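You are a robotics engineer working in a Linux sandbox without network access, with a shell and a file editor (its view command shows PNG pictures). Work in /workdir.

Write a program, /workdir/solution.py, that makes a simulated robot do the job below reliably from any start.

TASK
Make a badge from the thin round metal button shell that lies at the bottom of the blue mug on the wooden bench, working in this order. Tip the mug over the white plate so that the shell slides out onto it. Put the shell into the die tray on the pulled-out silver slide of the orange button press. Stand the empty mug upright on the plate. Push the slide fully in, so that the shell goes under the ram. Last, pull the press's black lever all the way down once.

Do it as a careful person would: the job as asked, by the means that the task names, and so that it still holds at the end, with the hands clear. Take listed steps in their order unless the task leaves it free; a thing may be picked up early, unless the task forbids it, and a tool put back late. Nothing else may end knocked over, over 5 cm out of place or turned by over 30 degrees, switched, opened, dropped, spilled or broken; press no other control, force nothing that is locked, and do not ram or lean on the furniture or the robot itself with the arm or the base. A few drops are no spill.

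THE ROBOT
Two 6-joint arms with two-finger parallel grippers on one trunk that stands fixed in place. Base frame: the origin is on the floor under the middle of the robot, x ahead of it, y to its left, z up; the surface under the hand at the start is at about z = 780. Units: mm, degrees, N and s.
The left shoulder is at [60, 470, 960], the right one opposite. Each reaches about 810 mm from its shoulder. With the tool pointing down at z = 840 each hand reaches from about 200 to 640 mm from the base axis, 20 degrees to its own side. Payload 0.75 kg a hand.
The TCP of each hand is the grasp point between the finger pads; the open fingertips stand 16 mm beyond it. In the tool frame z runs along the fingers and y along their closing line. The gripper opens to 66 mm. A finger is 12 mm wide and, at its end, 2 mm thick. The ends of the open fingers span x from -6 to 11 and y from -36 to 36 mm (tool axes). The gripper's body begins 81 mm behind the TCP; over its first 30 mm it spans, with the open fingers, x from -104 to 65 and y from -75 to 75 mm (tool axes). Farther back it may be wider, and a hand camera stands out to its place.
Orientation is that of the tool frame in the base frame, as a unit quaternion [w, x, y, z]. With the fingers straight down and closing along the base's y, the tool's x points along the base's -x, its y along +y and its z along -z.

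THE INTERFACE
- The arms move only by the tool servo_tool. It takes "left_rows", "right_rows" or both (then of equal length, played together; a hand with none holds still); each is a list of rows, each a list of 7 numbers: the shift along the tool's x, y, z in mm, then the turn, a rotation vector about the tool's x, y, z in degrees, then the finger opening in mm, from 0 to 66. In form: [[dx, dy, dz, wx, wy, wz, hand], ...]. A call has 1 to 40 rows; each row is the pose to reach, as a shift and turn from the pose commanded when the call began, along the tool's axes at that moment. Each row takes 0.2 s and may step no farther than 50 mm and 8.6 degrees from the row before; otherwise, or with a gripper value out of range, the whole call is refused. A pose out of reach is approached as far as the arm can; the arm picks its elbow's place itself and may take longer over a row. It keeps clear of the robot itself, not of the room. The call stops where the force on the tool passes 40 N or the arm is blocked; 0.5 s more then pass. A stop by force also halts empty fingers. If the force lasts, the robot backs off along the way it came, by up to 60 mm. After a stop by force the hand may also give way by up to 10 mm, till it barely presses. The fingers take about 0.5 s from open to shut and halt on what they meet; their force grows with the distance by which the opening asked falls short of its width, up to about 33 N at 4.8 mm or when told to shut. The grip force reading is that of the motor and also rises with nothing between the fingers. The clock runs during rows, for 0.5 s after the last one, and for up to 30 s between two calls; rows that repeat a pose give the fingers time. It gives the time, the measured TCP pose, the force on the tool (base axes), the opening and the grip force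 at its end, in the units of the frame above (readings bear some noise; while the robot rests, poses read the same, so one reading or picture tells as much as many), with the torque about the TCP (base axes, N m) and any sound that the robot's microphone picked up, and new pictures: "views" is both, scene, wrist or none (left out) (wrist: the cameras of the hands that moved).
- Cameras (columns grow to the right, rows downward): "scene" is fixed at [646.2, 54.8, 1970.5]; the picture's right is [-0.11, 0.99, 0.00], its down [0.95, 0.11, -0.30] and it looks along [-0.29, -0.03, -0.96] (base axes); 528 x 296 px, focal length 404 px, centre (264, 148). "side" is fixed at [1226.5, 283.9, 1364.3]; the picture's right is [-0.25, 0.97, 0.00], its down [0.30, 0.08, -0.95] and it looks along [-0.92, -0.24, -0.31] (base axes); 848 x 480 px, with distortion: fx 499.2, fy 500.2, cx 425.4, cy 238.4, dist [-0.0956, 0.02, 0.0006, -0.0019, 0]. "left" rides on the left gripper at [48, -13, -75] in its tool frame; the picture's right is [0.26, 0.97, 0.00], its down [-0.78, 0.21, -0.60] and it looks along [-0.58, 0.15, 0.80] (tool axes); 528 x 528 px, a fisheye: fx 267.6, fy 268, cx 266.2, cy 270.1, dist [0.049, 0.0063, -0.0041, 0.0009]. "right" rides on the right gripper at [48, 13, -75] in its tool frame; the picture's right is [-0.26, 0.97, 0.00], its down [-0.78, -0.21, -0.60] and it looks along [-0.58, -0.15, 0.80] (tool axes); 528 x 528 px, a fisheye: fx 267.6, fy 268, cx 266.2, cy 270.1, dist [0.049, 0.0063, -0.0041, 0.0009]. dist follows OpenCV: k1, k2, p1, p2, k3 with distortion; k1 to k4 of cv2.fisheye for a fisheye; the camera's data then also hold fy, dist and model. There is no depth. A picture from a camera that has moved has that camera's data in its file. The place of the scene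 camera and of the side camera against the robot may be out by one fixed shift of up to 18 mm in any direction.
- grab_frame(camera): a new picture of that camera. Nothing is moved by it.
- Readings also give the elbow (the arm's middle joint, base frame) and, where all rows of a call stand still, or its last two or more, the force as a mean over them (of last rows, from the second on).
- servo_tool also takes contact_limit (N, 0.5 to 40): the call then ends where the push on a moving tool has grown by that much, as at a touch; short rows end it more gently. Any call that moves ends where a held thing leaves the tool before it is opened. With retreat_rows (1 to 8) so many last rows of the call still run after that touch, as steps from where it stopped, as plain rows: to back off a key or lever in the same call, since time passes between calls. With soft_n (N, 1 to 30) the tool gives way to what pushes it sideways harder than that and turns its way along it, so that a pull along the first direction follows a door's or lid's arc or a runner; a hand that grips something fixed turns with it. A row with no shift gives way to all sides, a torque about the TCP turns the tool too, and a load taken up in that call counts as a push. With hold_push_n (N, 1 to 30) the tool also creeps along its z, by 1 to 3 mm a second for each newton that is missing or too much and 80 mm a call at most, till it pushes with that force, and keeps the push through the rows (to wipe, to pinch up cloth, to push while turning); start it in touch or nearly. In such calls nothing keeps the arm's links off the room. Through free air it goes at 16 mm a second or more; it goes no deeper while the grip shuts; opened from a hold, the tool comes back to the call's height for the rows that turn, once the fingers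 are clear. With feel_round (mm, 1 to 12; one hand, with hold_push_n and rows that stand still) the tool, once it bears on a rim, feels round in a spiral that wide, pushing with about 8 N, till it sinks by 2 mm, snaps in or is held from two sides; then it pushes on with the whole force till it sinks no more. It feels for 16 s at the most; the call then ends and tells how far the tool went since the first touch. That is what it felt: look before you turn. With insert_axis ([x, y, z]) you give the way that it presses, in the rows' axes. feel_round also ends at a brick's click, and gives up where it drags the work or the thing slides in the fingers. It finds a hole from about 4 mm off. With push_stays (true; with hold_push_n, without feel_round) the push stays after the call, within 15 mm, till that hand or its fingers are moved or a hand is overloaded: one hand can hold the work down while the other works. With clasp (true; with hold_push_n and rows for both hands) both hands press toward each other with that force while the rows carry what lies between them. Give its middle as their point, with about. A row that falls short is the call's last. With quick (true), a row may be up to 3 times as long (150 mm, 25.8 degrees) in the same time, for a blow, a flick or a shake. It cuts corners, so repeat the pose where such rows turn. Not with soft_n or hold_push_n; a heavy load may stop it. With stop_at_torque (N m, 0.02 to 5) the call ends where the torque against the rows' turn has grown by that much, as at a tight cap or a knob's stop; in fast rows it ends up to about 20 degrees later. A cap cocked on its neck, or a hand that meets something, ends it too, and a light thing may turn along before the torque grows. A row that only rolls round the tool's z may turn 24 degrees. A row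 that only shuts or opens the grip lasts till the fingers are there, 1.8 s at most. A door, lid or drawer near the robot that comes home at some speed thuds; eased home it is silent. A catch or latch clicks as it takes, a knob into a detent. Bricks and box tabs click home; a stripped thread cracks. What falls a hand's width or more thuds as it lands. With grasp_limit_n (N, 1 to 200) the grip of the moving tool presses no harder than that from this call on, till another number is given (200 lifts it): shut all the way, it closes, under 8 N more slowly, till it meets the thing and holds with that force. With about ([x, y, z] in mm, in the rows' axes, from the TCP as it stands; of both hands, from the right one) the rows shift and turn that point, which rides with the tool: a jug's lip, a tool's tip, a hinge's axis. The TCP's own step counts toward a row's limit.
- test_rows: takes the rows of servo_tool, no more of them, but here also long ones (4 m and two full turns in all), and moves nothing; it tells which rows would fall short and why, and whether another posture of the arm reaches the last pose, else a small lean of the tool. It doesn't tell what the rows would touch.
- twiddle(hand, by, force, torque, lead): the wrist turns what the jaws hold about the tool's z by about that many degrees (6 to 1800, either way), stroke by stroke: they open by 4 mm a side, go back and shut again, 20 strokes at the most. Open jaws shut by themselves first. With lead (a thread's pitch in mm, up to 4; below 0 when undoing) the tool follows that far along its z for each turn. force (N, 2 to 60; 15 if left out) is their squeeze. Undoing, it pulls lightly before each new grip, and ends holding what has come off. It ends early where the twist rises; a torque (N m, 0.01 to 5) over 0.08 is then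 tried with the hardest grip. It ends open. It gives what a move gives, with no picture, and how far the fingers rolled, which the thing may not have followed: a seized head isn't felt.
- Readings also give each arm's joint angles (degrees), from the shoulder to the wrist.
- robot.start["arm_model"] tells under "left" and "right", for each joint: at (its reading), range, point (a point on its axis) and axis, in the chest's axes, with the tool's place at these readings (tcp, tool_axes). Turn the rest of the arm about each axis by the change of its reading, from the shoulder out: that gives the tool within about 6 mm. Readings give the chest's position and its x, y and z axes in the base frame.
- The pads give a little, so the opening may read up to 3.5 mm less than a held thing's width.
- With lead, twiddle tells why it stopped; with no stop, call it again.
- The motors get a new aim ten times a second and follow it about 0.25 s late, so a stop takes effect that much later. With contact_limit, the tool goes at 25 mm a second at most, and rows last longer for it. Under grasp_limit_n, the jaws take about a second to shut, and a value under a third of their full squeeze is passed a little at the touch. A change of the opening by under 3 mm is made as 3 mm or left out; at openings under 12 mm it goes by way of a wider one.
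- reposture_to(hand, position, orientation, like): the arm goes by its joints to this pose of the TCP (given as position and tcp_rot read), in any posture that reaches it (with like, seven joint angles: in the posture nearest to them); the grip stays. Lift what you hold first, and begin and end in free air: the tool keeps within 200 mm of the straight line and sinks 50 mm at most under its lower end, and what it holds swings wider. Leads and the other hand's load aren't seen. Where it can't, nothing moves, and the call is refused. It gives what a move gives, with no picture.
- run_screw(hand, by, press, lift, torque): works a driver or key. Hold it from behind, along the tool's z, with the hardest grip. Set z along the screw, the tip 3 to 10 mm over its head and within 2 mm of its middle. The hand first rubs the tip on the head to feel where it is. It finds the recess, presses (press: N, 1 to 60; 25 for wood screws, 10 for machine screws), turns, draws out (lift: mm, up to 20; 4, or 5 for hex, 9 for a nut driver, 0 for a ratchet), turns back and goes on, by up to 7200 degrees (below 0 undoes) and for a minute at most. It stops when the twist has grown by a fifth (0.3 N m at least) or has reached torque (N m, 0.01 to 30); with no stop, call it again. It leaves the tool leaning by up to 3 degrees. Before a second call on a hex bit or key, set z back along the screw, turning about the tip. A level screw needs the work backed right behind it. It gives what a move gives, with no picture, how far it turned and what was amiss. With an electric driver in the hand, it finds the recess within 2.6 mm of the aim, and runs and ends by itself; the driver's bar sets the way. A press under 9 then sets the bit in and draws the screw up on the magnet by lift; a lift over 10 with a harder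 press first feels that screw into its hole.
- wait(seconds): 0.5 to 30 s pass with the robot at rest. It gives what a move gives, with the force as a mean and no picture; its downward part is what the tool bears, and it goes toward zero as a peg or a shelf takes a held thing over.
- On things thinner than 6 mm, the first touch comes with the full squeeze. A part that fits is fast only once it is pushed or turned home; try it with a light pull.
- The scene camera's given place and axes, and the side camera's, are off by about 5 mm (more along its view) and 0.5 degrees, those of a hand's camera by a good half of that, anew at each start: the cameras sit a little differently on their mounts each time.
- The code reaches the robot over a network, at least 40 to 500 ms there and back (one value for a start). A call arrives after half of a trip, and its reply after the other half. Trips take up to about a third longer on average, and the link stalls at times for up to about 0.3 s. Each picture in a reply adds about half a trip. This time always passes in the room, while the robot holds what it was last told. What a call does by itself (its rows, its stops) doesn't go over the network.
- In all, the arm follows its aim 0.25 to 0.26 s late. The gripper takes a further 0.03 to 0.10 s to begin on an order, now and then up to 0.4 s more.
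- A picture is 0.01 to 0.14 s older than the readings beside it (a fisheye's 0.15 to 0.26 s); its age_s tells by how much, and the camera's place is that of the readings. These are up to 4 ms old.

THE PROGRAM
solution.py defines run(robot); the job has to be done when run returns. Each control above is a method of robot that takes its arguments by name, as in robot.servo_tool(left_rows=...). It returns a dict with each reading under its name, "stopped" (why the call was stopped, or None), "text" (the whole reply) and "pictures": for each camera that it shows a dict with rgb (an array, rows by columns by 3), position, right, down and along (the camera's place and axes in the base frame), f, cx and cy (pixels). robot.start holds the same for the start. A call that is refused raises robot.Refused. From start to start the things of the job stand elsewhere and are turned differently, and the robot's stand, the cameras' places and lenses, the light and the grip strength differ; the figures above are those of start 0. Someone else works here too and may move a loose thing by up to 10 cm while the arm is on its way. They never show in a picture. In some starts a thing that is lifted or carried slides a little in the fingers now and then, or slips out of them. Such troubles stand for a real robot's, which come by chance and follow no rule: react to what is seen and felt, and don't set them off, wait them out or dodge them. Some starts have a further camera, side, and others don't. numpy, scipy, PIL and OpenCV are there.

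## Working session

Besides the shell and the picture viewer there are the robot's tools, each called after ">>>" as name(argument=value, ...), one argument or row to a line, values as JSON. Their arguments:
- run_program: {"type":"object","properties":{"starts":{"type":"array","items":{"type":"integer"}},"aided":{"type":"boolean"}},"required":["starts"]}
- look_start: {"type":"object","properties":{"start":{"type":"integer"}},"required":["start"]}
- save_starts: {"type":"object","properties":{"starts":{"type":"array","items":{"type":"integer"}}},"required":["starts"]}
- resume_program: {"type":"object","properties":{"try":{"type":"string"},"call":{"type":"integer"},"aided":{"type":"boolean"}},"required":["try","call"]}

Start 0 reads:
t: 0.0
left_position: [300.3, 470.4, 1158.4]
left_tcp_rot: [-0.003, 0.0, 1.0, 0.0]
left_contact_force: [0.3, -0.4, 0.2]
left_moment: [-0.03, -0.04, -0.03]
left_finger_gap: 66.0
left_finger_force: 0.0
left_joint angles: [-0.1, -19.3, 0.0, 90.8, 0.0, 108.9, -0.1]
left_elbow: [17.0, 470.0, 1263.0]
right_position: [300.4, -470.2, 1158.5]
right_tcp_rot: [-0.003, -0.002, 1.0, -0.001]
right_contact_force: [0.5, -0.4, 0.0]
right_moment: [-0.05, -0.02, -0.01]
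right_finger_gap: 66.0
right_finger_force: 0.0
right_joint angles: [0.0, -19.3, 0.0, 90.8, -0.1, 108.9, -0.2]
right_elbow: [17.0, -470.0, 1263.0]
chest position: [-0.1, -0.0, 960.0]
chest axes: [[1.0, 0.0, 0.0], [0.0, 1.0, 0.0], [0.0, 0.0, 1.0]]
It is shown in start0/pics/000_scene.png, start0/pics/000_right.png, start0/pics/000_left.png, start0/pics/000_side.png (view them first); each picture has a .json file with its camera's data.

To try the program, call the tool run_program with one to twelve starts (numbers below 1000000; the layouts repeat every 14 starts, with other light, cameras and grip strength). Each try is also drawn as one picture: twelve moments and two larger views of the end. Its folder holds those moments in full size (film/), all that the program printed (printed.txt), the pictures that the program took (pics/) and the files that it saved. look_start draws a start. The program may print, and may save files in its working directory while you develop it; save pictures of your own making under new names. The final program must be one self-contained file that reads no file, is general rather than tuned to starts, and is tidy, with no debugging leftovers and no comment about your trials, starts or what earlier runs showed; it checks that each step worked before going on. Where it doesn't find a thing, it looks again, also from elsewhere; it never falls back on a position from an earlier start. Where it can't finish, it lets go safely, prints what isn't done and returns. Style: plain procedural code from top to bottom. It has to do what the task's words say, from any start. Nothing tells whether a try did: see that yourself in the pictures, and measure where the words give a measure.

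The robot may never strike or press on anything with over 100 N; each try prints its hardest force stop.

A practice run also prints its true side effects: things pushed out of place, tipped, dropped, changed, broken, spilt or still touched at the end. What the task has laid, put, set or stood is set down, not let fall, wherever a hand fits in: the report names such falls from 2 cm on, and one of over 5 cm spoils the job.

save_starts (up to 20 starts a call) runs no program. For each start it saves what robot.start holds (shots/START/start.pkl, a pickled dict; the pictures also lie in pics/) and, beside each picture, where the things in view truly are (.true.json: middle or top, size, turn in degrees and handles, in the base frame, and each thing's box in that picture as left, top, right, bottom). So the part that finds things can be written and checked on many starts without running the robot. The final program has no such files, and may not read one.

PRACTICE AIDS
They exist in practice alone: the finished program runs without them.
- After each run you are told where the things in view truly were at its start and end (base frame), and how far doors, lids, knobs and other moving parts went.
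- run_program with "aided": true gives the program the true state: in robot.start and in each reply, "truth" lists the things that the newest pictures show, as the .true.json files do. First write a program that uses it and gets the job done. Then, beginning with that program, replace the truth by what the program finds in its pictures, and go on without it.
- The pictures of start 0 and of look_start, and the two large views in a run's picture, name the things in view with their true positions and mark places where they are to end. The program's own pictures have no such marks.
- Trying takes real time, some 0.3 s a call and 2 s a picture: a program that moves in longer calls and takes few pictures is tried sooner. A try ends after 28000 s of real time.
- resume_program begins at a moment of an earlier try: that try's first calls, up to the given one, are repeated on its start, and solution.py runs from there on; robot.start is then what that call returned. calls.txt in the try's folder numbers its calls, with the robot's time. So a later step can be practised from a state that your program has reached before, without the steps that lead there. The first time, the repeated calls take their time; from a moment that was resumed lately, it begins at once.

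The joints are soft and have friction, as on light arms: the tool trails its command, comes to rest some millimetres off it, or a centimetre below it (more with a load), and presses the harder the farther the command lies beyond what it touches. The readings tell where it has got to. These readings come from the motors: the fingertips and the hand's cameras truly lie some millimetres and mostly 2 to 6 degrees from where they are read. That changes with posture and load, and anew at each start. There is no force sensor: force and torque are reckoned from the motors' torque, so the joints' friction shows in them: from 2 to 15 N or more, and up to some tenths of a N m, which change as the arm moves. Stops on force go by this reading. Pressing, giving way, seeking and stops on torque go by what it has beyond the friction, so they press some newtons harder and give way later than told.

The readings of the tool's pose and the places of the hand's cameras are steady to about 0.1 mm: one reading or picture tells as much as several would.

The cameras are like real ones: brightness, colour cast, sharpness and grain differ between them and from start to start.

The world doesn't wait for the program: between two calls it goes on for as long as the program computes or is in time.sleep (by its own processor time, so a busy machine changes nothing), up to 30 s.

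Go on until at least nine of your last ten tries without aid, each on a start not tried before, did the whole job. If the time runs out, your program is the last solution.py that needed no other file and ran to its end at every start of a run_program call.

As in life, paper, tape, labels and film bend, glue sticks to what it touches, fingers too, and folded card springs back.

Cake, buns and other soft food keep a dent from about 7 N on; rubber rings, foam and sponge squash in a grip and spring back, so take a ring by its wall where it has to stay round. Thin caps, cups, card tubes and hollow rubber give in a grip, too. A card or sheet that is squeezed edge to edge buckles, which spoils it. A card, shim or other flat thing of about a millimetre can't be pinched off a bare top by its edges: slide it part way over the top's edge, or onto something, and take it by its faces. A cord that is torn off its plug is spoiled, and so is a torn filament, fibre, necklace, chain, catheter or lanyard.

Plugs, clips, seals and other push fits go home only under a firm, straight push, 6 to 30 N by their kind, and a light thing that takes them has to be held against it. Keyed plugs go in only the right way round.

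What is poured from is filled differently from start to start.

```bash
cd /workdir; ls -laR . | head -50; cat start0/pics/*.json; nproc; free -g
```

```text
.:
total 16
drwxr-xr-x  4 agent agent 4096 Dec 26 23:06 .
drwxr-xr-x 22 root  root  4096 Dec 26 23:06 ..
drwxr-xr-x  2 agent agent 4096 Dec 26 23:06 pics
drwxr-xr-x  3 agent agent 4096 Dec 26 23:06 start0

./pics:
total 8
drwxr-xr-x 2 agent agent 4096 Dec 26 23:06 .
drwxr-xr-x 4 agent agent 4096 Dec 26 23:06 ..

./start0:
total 12
drwxr-xr-x 3 agent agent 4096 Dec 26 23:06 .
drwxr-xr-x 4 agent agent 4096 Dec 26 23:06 ..
drwxr-xr-x 2 agent agent 4096 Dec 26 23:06 pics

./start0/pics:
total 1728
drwxr-xr-x 2 agent agent   4096 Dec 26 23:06 .
drwxr-xr-x 3 agent agent   4096 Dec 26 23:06 ..
-rw-r--r-- 1 agent agent    271 Jan  1  1970 000_left.json
-rw-r--r-- 1 agent agent 380414 Jan  1  1970 000_left.png
-rw-r--r-- 1 agent agent    272 Jan  1  1970 000_right.json
-rw-r--r-- 1 agent agent 408375 Jan  1  1970 000_right.png
-rw-r--r-- 1 agent agent    194 Jan  1  1970 000_scene.json
-rw-r--r-- 1 agent agent 273402 Jan  1  1970 000_scene.png
-rw-r--r-- 1 agent agent    272 Jan  1  1970 000_side.json
-rw-r--r-- 1 agent agent 679689 Jan  1  1970 000_side.png
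{"position": [252.3, 457.1, 1233.4], "right": [-0.2575, 0.9662, 0.0034], "down": [0.7789, 0.2055, 0.5926], "along": [0.5719, 0.1552, -0.8055], "f": 267.6, "cx": 266.2, "cy": 270.1, "fy": 268.0, "dist": [0.049, 0.0063, -0.0041, 0.0009], "model": "fisheye", "age_s": 0.203}{"position": [251.8, -457.6, 1233.6], "right": [0.2518, 0.9678, -0.002], "down": [0.7796, -0.2016, 0.5929], "along": [0.5734, -0.1509, -0.8053], "f": 267.6, "cx": 266.2, "cy": 270.1, "fy": 268.0, "dist": [0.049, 0.0063, -0.0041, 0.0009], "model": "fisheye", "age_s": 0.21}{"position": [646.2, 54.8, 1970.5], "right": [-0.1141, 0.9935, 0.0], "down": [0.9489, 0.109, -0.2963], "along": [-0.2943, -0.0338, -0.9551], "f": 403.7, "cx": 264.0, "cy": 148.0, "age_s": 0.101}{"position": [1226.5, 283.9, 1364.3], "right": [-0.2524, 0.9676, 0.0], "down": [0.2994, 0.0781, -0.9509], "along": [-0.9202, -0.24, -0.3094], "f": 499.2, "cx": 425.4, "cy": 238.4, "fy": 500.2, "dist": [-0.0956, 0.02, 0.0006, -0.0019, 0], "model": "radial", "age_s": 0.108}2
               total        used        free      shared  buff/cache   available
Mem:               3           0           3           0           0           3
Swap:              0           0           0
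```

View /workdir/start0/pics/000_scene.png

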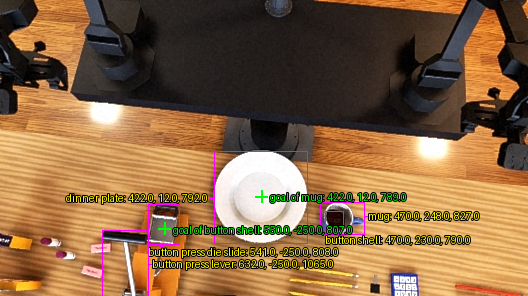

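View /workdir/start0/pics/000_side.png

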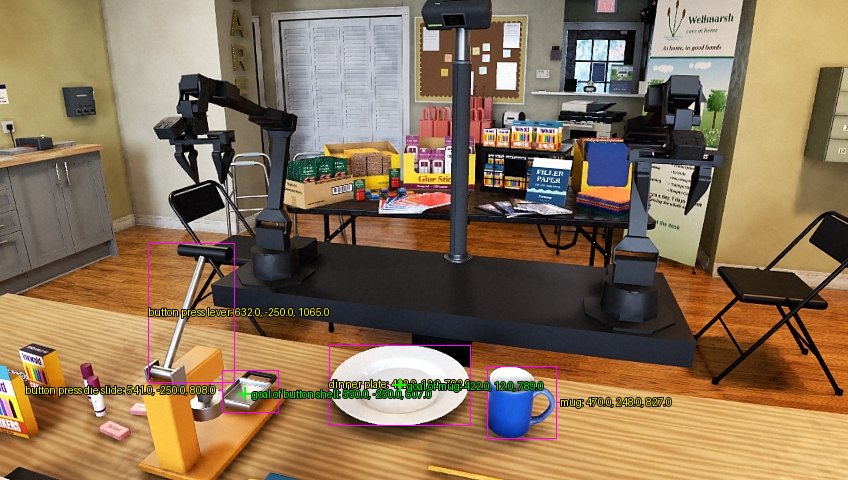

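View /workdir/start0/pics/000_left.png

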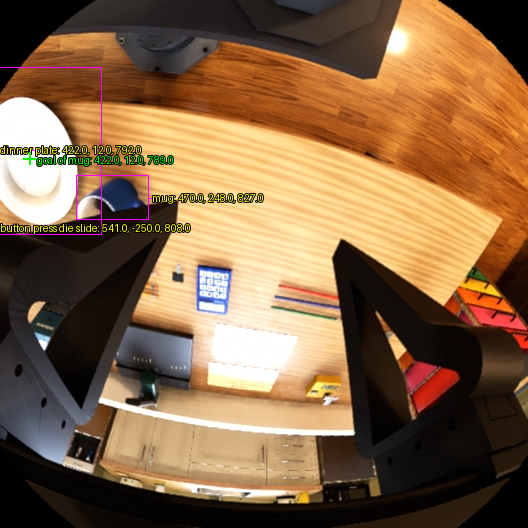

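View /workdir/start0/pics/000_right.png

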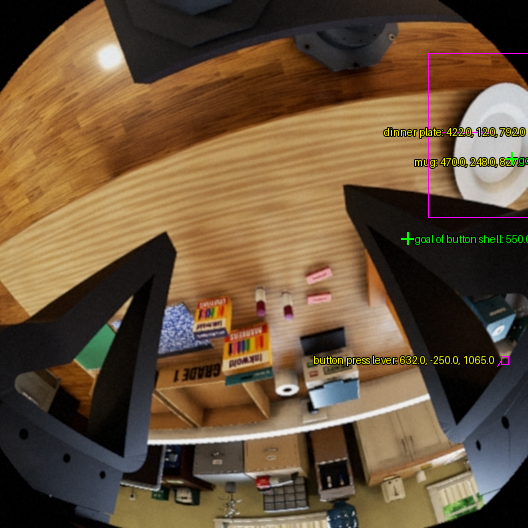

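>>> save_starts(
  starts=[0,1,2,3,4,5,6,7,8,9,10,11,12,13,14,15,16,17,18,19],
)

```text
shots/0: start.pkl, pics/000_scene.true.json, pics/000_right.true.json, pics/000_left.true.json, pics/000_side.true.json
shots/1: start.pkl, pics/000_scene.true.json, pics/000_right.true.json, pics/000_left.true.json, pics/000_side.true.json
shots/2: start.pkl, pics/000_scene.true.json, pics/000_right.true.json, pics/000_left.true.json, pics/000_side.true.json
shots/3: start.pkl, pics/000_scene.true.json, pics/000_right.true.json, pics/000_left.true.json, pics/000_side.true.json
shots/4: start.pkl, pics/000_scene.true.json, pics/000_right.true.json, pics/000_left.true.json, pics/000_side.true.json
shots/5: start.pkl, pics/000_scene.true.json, pics/000_right.true.json, pics/000_left.true.json, pics/000_side.true.json
shots/6: start.pkl, pics/000_scene.true.json, pics/000_right.true.json, pics/000_left.true.json, pics/000_side.true.json
shots/7: start.pkl, pics/000_scene.true.json, pics/000_right.true.json, pics/000_left.true.json, pics/000_side.true.json
shots/8: start.pkl, pics/000_scene.true.json, pics/000_right.true.json, pics/000_left.true.json, pics/000_side.true.json
shots/9: start.pkl, pics/000_scene.true.json, pics/000_right.true.json, pics/000_left.true.json, pics/000_side.true.json
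shots/10: start.pkl, pics/000_scene.true.json, pics/000_right.true.json, pics/000_left.true.json, pics/000_side.true.json
shots/11: start.pkl, pics/000_scene.true.json, pics/000_right.true.json, pics/000_left.true.json, pics/000_side.true.json
shots/12: start.pkl, pics/000_scene.true.json, pics/000_right.true.json, pics/000_left.true.json, pics/000_side.true.json
shots/13: start.pkl, pics/000_scene.true.json, pics/000_right.true.json, pics/000_left.true.json, pics/000_side.true.json
shots/14: start.pkl, pics/000_scene.true.json, pics/000_right.true.json, pics/000_left.true.json, pics/000_side.true.json
shots/15: start.pkl, pics/000_scene.true.json, pics/000_right.true.json, pics/000_left.true.json, pics/000_side.true.json
shots/16: start.pkl, pics/000_scene.true.json, pics/000_right.true.json, pics/000_left.true.json, pics/000_side.true.json
shots/17: start.pkl, pics/000_scene.true.json, pics/000_right.true.json, pics/000_left.true.json, pics/000_side.true.json
shots/18: start.pkl, pics/000_scene.true.json, pics/000_right.true.json, pics/000_left.true.json, pics/000_side.true.json
shots/19: start.pkl, pics/000_scene.true.json, pics/000_right.true.json, pics/000_left.true.json, pics/000_side.true.json
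```

```bash
cd /workdir; ls shots/0/pics; cat shots/0/pics/*.true.json; python3 -c "
import pickle
d=pickle.load(open('shots/0/start.pkl','rb'))
for k,v in d.items():
    if k=='pictures':
        for c,p in v.items(): print(c,{a:(b if a!='rgb' else b.shape) for a,b in p.items()})
    else: print(k,repr(v))
"; python3 --version; python3 -c "import cv2,scipy,numpy;print(cv2.__version__,scipy.__version__,numpy.__version__)"; pip list 2>/dev/null
```

```text
000_left.json
000_left.png
000_left.true.json
000_right.json
000_right.png
000_right.true.json
000_scene.json
000_scene.png
000_scene.true.json
000_side.json
000_side.png
000_side.true.json
{"time_s": 0.0, "things": [{"name": "mug", "centre": [470.0, 248.0, 827.0], "size": [116.0, 78.0, 95.0], "yaw": 90.0, "tilt": 0, "foot_top_z": [780.0, 875.0], "handles": [[470.0, 302.0, 835.0]], "box": [76, 175, 148, 219]}, {"name": "dinner plate", "centre": [422.0, 12.0, 792.0], "size": [270.0, 266.0, 25.0], "yaw": -3.0, "tilt": 0, "foot_top_z": [780.0, 805.0], "box": [-32, 67, 101, 234]}, {"name": "button shell", "centre": [470.0, 230.0, 790.0], "size": [56.0, 56.0, 7.0], "yaw": 90.0, "tilt": 0, "foot_top_z": [787.0, 794.0]}, {"name": "button press die slide inside", "top": [550.0, -250.0, 807.0], "size": [64.0, 64.0], "yaw": -90.0}, {"name": "button press die slide", "centre": [541.0, -250.0, 808.0], "handles": [[487.0, -250.0, 811.0]], "moves": "slides", "axis": [-1.0, 0.0, 0.0], "now": 100.0, "shut_open": [0.0, 100.0], "box": [-54, 173, -15, 230]}, {"name": "button press lever", "centre": [632.0, -250.0, 1065.0], "handles": [[598.0, -250.0, 1105.0]], "moves": "turns", "axis": [0.0, -1.0, 0.0], "pivot": [720.0, -250.0, 960.0], "now": -0.0, "shut_open": [0.0, 48.0]}]}{"time_s": 0.0, "things": [{"name": "mug", "centre": [470.0, 248.0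, 827.0], "size": [116.0, 78.0, 95.0], "yaw": 90.0, "tilt": 0, "foot_top_z": [780.0, 875.0], "handles": [[470.0, 302.0, 835.0]], "box": [537, 135, 584, 193]}, {"name": "dinner plate", "centre": [422.0, 12.0, 792.0], "size": [270.0, 266.0, 25.0], "yaw": -3.0, "tilt": 0, "foot_top_z": [780.0, 805.0], "box": [428, 53, 561, 217]}, {"name": "button shell", "centre": [470.0, 230.0, 790.0], "size": [56.0, 56.0, 7.0], "yaw": 90.0, "tilt": 0, "foot_top_z": [787.0, 794.0]}, {"name": "button press die slide inside", "top": [550.0, -250.0, 807.0], "size": [64.0, 64.0], "yaw": -90.0}, {"name": "button press die slide", "centre": [541.0, -250.0, 808.0], "handles": [[487.0, -250.0, 811.0]], "moves": "slides", "axis": [-1.0, 0.0, 0.0], "now": 100.0, "shut_open": [0.0, 100.0]}, {"name": "button press lever", "centre": [632.0, -250.0, 1065.0], "handles": [[598.0, -250.0, 1105.0]], "moves": "turns", "axis": [0.0, -1.0, 0.0], "pivot": [720.0, -250.0, 960.0], "now": -0.0, "shut_open": [0.0, 48.0], "box": [501, 356, 508, 364]}]}{"time_s": 0.0, "things": [{"name": "mug", "centre": [470.0, 248.0, 827.0], "size": [116.0, 78.0, 95.0], "yaw": 90.0, "tilt": 0, "foot_top_z": [780.0, 875.0], "handles": [[470.0, 302.0, 835.0]], "box": [320, 202, 364, 234]}, {"name": "dinner plate", "centre": [422.0, 12.0, 792.0], "size": [270.0, 266.0, 25.0], "yaw": -3.0, "tilt": 0, "foot_top_z": [780.0, 805.0], "box": [214, 151, 307, 243]}, {"name": "button shell", "centre": [470.0, 230.0, 790.0], "size": [56.0, 56.0, 7.0], "yaw": 90.0, "tilt": 0, "foot_top_z": [787.0, 794.0], "box": [325, 211, 343, 230]}, {"name": "button press die slide inside", "top": [550.0, -250.0, 807.0], "size": [64.0, 64.0], "yaw": -90.0}, {"name": "button press die slide", "centre": [541.0, -250.0, 808.0], "handles": [[487.0, -250.0, 811.0]],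 "moves": "slides", "axis": [-1.0, 0.0, 0.0], "now": 100.0, "shut_open": [0.0, 100.0], "box": [148, 204, 179, 244]}, {"name": "button press lever", "centre": [632.0, -250.0, 1065.0], "handles": [[598.0, -250.0, 1105.0]], "moves": "turns", "axis": [0.0, -1.0, 0.0], "pivot": [720.0, -250.0, 960.0], "now": -0.0, "shut_open": [0.0, 48.0], "box": [102, 230, 148, 296]}]}{"time_s": 0.0, "things": [{"name": "mug", "centre": [470.0, 248.0, 827.0], "size": [116.0, 78.0, 95.0], "yaw": 90.0, "tilt": 0, "foot_top_z": [780.0, 875.0], "handles": [[470.0, 302.0, 835.0]], "box": [487, 366, 556, 438]}, {"name": "dinner plate", "centre": [422.0, 12.0, 792.0], "size": [270.0, 266.0, 25.0], "yaw": -3.0, "tilt": 0, "foot_top_z": [780.0, 805.0], "box": [329, 345, 470, 425]}, {"name": "button shell", "centre": [470.0, 230.0, 790.0], "size": [56.0, 56.0, 7.0], "yaw": 90.0, "tilt": 0, "foot_top_z": [787.0, 794.0]}, {"name": "button press die slide inside", "top": [550.0, -250.0, 807.0], "size": [64.0, 64.0], "yaw": -90.0}, {"name": "button press die slide", "centre": [541.0, -250.0, 808.0], "handles": [[487.0, -250.0, 811.0]], "moves": "slides", "axis": [-1.0, 0.0, 0.0], "now": 100.0, "shut_open": [0.0, 100.0], "box": [222, 370, 278, 412]}, {"name": "button press lever", "centre": [632.0, -250.0, 1065.0], "handles": [[598.0, -250.0, 1105.0]], "moves": "turns", "axis": [0.0, -1.0, 0.0], "pivot": [720.0, -250.0, 960.0], "now": -0.0, "shut_open": [0.0, 48.0], "box": [148, 243, 234, 382]}]}stopped None
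text 't: 0.0\nleft_position: [300.3, 470.4, 1158.4]\nleft_tcp_rot: [-0.003, 0.0, 1.0, 0.0]\nleft_contact_force: [0.3, -0.4, 0.2]\nleft_moment: [-0.03, -0.04, -0.03]\nleft_finger_gap: 66.0\nleft_finger_force: 0.0\nleft_joint angles: [-0.1, -19.3, 0.0, 90.8, 0.0, 108.9, -0.1]\nleft_elbow: [17.0, 470.0, 1263.0]\nright_position: [300.4, -470.2, 1158.5]\nright_tcp_rot: [-0.003, -0.002, 1.0, -0.001]\nright_contact_force: [0.5, -0.4, 0.0]\nright_moment: [-0.05, -0.02, -0.01]\nright_finger_gap: 66.0\nright_finger_force: 0.0\nright_joint angles: [0.0, -19.3, 0.0, 90.8, -0.1, 108.9, -0.2]\nright_elbow: [17.0, -470.0, 1263.0]\nchest position: [-0.1, -0.0, 960.0]\nchest axes: [[1.0, 0.0, 0.0], [0.0, 1.0, 0.0], [0.0, 0.0, 1.0]]'
t 0.0
left_position [300.3, 470.4, 1158.4]
left_tcp_rot [-0.003, 0.0, 1.0, 0.0]
left_contact_force [0.3, -0.4, 0.2]
left_moment [-0.03, -0.04, -0.03]
left_finger_gap 66.0
left_finger_force 0.0
left_joint angles [-0.1, -19.3, 0.0, 90.8, 0.0, 108.9, -0.1]
left_elbow [17.0, 470.0, 1263.0]
right_position [300.4, -470.2, 1158.5]
right_tcp_rot [-0.003, -0.002, 1.0, -0.001]
right_contact_force [0.5, -0.4, 0.0]
right_moment [-0.05, -0.02, -0.01]
right_finger_gap 66.0
right_finger_force 0.0
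right_joint angles [0.0, -19.3, 0.0, 90.8, -0.1, 108.9, -0.2]
right_elbow [17.0, -470.0, 1263.0]
chest position [-0.1, -0.0, 960.0]
chest axes [[1.0, 0.0, 0.0], [0.0, 1.0, 0.0], [0.0, 0.0, 1.0]]
scene {'position': array([ 646.2,   54.8, 1970.5]), 'right': array([-0.1141,  0.9935,  0.    ]), 'down': array([ 0.9489,  0.109 , -0.2963]), 'along': array([-0.2943, -0.0338, -0.9551]), 'f': 403.7, 'cx': 264.0, 'cy': 148.0, 'age_s': 0.101, 'rgb': (296, 528, 3)}
right {'position': array([ 251.8, -457.6, 1233.6]), 'right': array([ 0.2518,  0.9678, -0.002 ]), 'down': array([ 0.7796, -0.2016,  0.5929]), 'along': array([ 0.5734, -0.1509, -0.8053]), 'f': 267.6, 'cx': 266.2, 'cy': 270.1, 'fy': 268.0, 'dist': array([ 0.049 ,  0.0063, -0.0041,  0.0009]), 'model': 'fisheye', 'age_s': 0.21, 'rgb': (528, 528, 3)}
left {'position': array([ 252.3,  457.1, 1233.4]), 'right': array([-0.2575,  0.9662,  0.0034]), 'down': array([0.7789, 0.2055, 0.5926]), 'along': array([ 0.5719,  0.1552, -0.8055]), 'f': 267.6, 'cx': 266.2, 'cy': 270.1, 'fy': 268.0, 'dist': array([ 0.049 ,  0.0063, -0.0041,  0.0009]), 'model': 'fisheye', 'age_s': 0.203, 'rgb': (528, 528, 3)}
side {'position': array([1226.5,  283.9, 1364.3]), 'right': array([-0.2524,  0.9676,  0.    ]), 'down': array([ 0.2994,  0.0781, -0.9509]), 'along': array([-0.9202, -0.24  , -0.3094]), 'f': 499.2, 'cx': 425.4, 'cy': 238.4, 'fy': 500.2, 'dist': array([-0.0956,  0.02  ,  0.0006, -0.0019,  0.    ]), 'model': 'radial', 'age_s': 0.108, 'rgb': (480, 848, 3)}
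arm_model {'left': {'at': [-0.06, -19.29, 0.0, 90.76, -0.02, 108.91, -0.08], 'range': [[-175.0, 175.0], [-104.0, 70.0], [0.0, 0.0], [2.0, 178.0], [-175.0, 175.0], [-105.0, 126.0], [-175.0, 175.0]], 'point': [[60.0, 470.0, -48.1], [60.0, 470.0, 0.0], [60.0, 470.0, 0.0], [17.1, 470.0, 302.8], [206.7, 470.2, 366.4], [301.5, 470.3, 398.2], [300.8, 470.3, 293.4]], 'axis': [[0.0, 0.0, -1.0], [-0.0011, 1.0, 0.0], [0.0, 0.0, 0.0], [-0.0011, 1.0, 0.0], [-0.9482, -0.001, -0.3178], [-0.0012, 1.0, 0.0004], [0.0066, -0.0004, 1.0]], 'slides': [False, False, False, False, False, False, False], 'tcp': [300.3, 470.3, 198.4], 'tool_axes': [[-1.0, -0.0005, 0.0058], [-0.0005, 1.0, 0.0004], [-0.0058, 0.0004, -1.0]]}, 'right': {'at': [0.05, -19.31, 0.0, 90.76, -0.13, 108.89, -0.23], 'range': [[-175.0, 175.0], [-104.0, 70.0], [0.0, 0.0], [2.0, 178.0], [-175.0, 175.0], [-105.0, 126.0], [-175.0, 175.0]], 'point': [[60.0, -470.0, -48.0], [60.0, -470.0, 0.0], [60.0, -470.0, 0.0], [17.0, -470.0, 302.8], [206.6, -469.9, 366.5], [301.4, -469.8, 398.3], [300.8, -470.0, 293.5]], 'axis': [[0.0, 0.0, 1.0], [-0.0009, 1.0, 0.0], [0.0, 0.0, 0.0], [-0.0009, 1.0, 0.0], [0.948, 0.0008, 0.3182], [-0.0001, 1.0, -0.0022], [-0.0059, -0.0022, -1.0]], 'slides': [False, False, False, False, False, False, False], 'tcp': [300.3, -470.2, 198.5], 'tool_axes': [[-1.0, -0.0033, 0.0051], [-0.0033, 1.0, -0.0021], [-0.0051, -0.0022, -1.0]]}}
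Python 3.13.15
4.12.0 1.16.1 2.3.5
```

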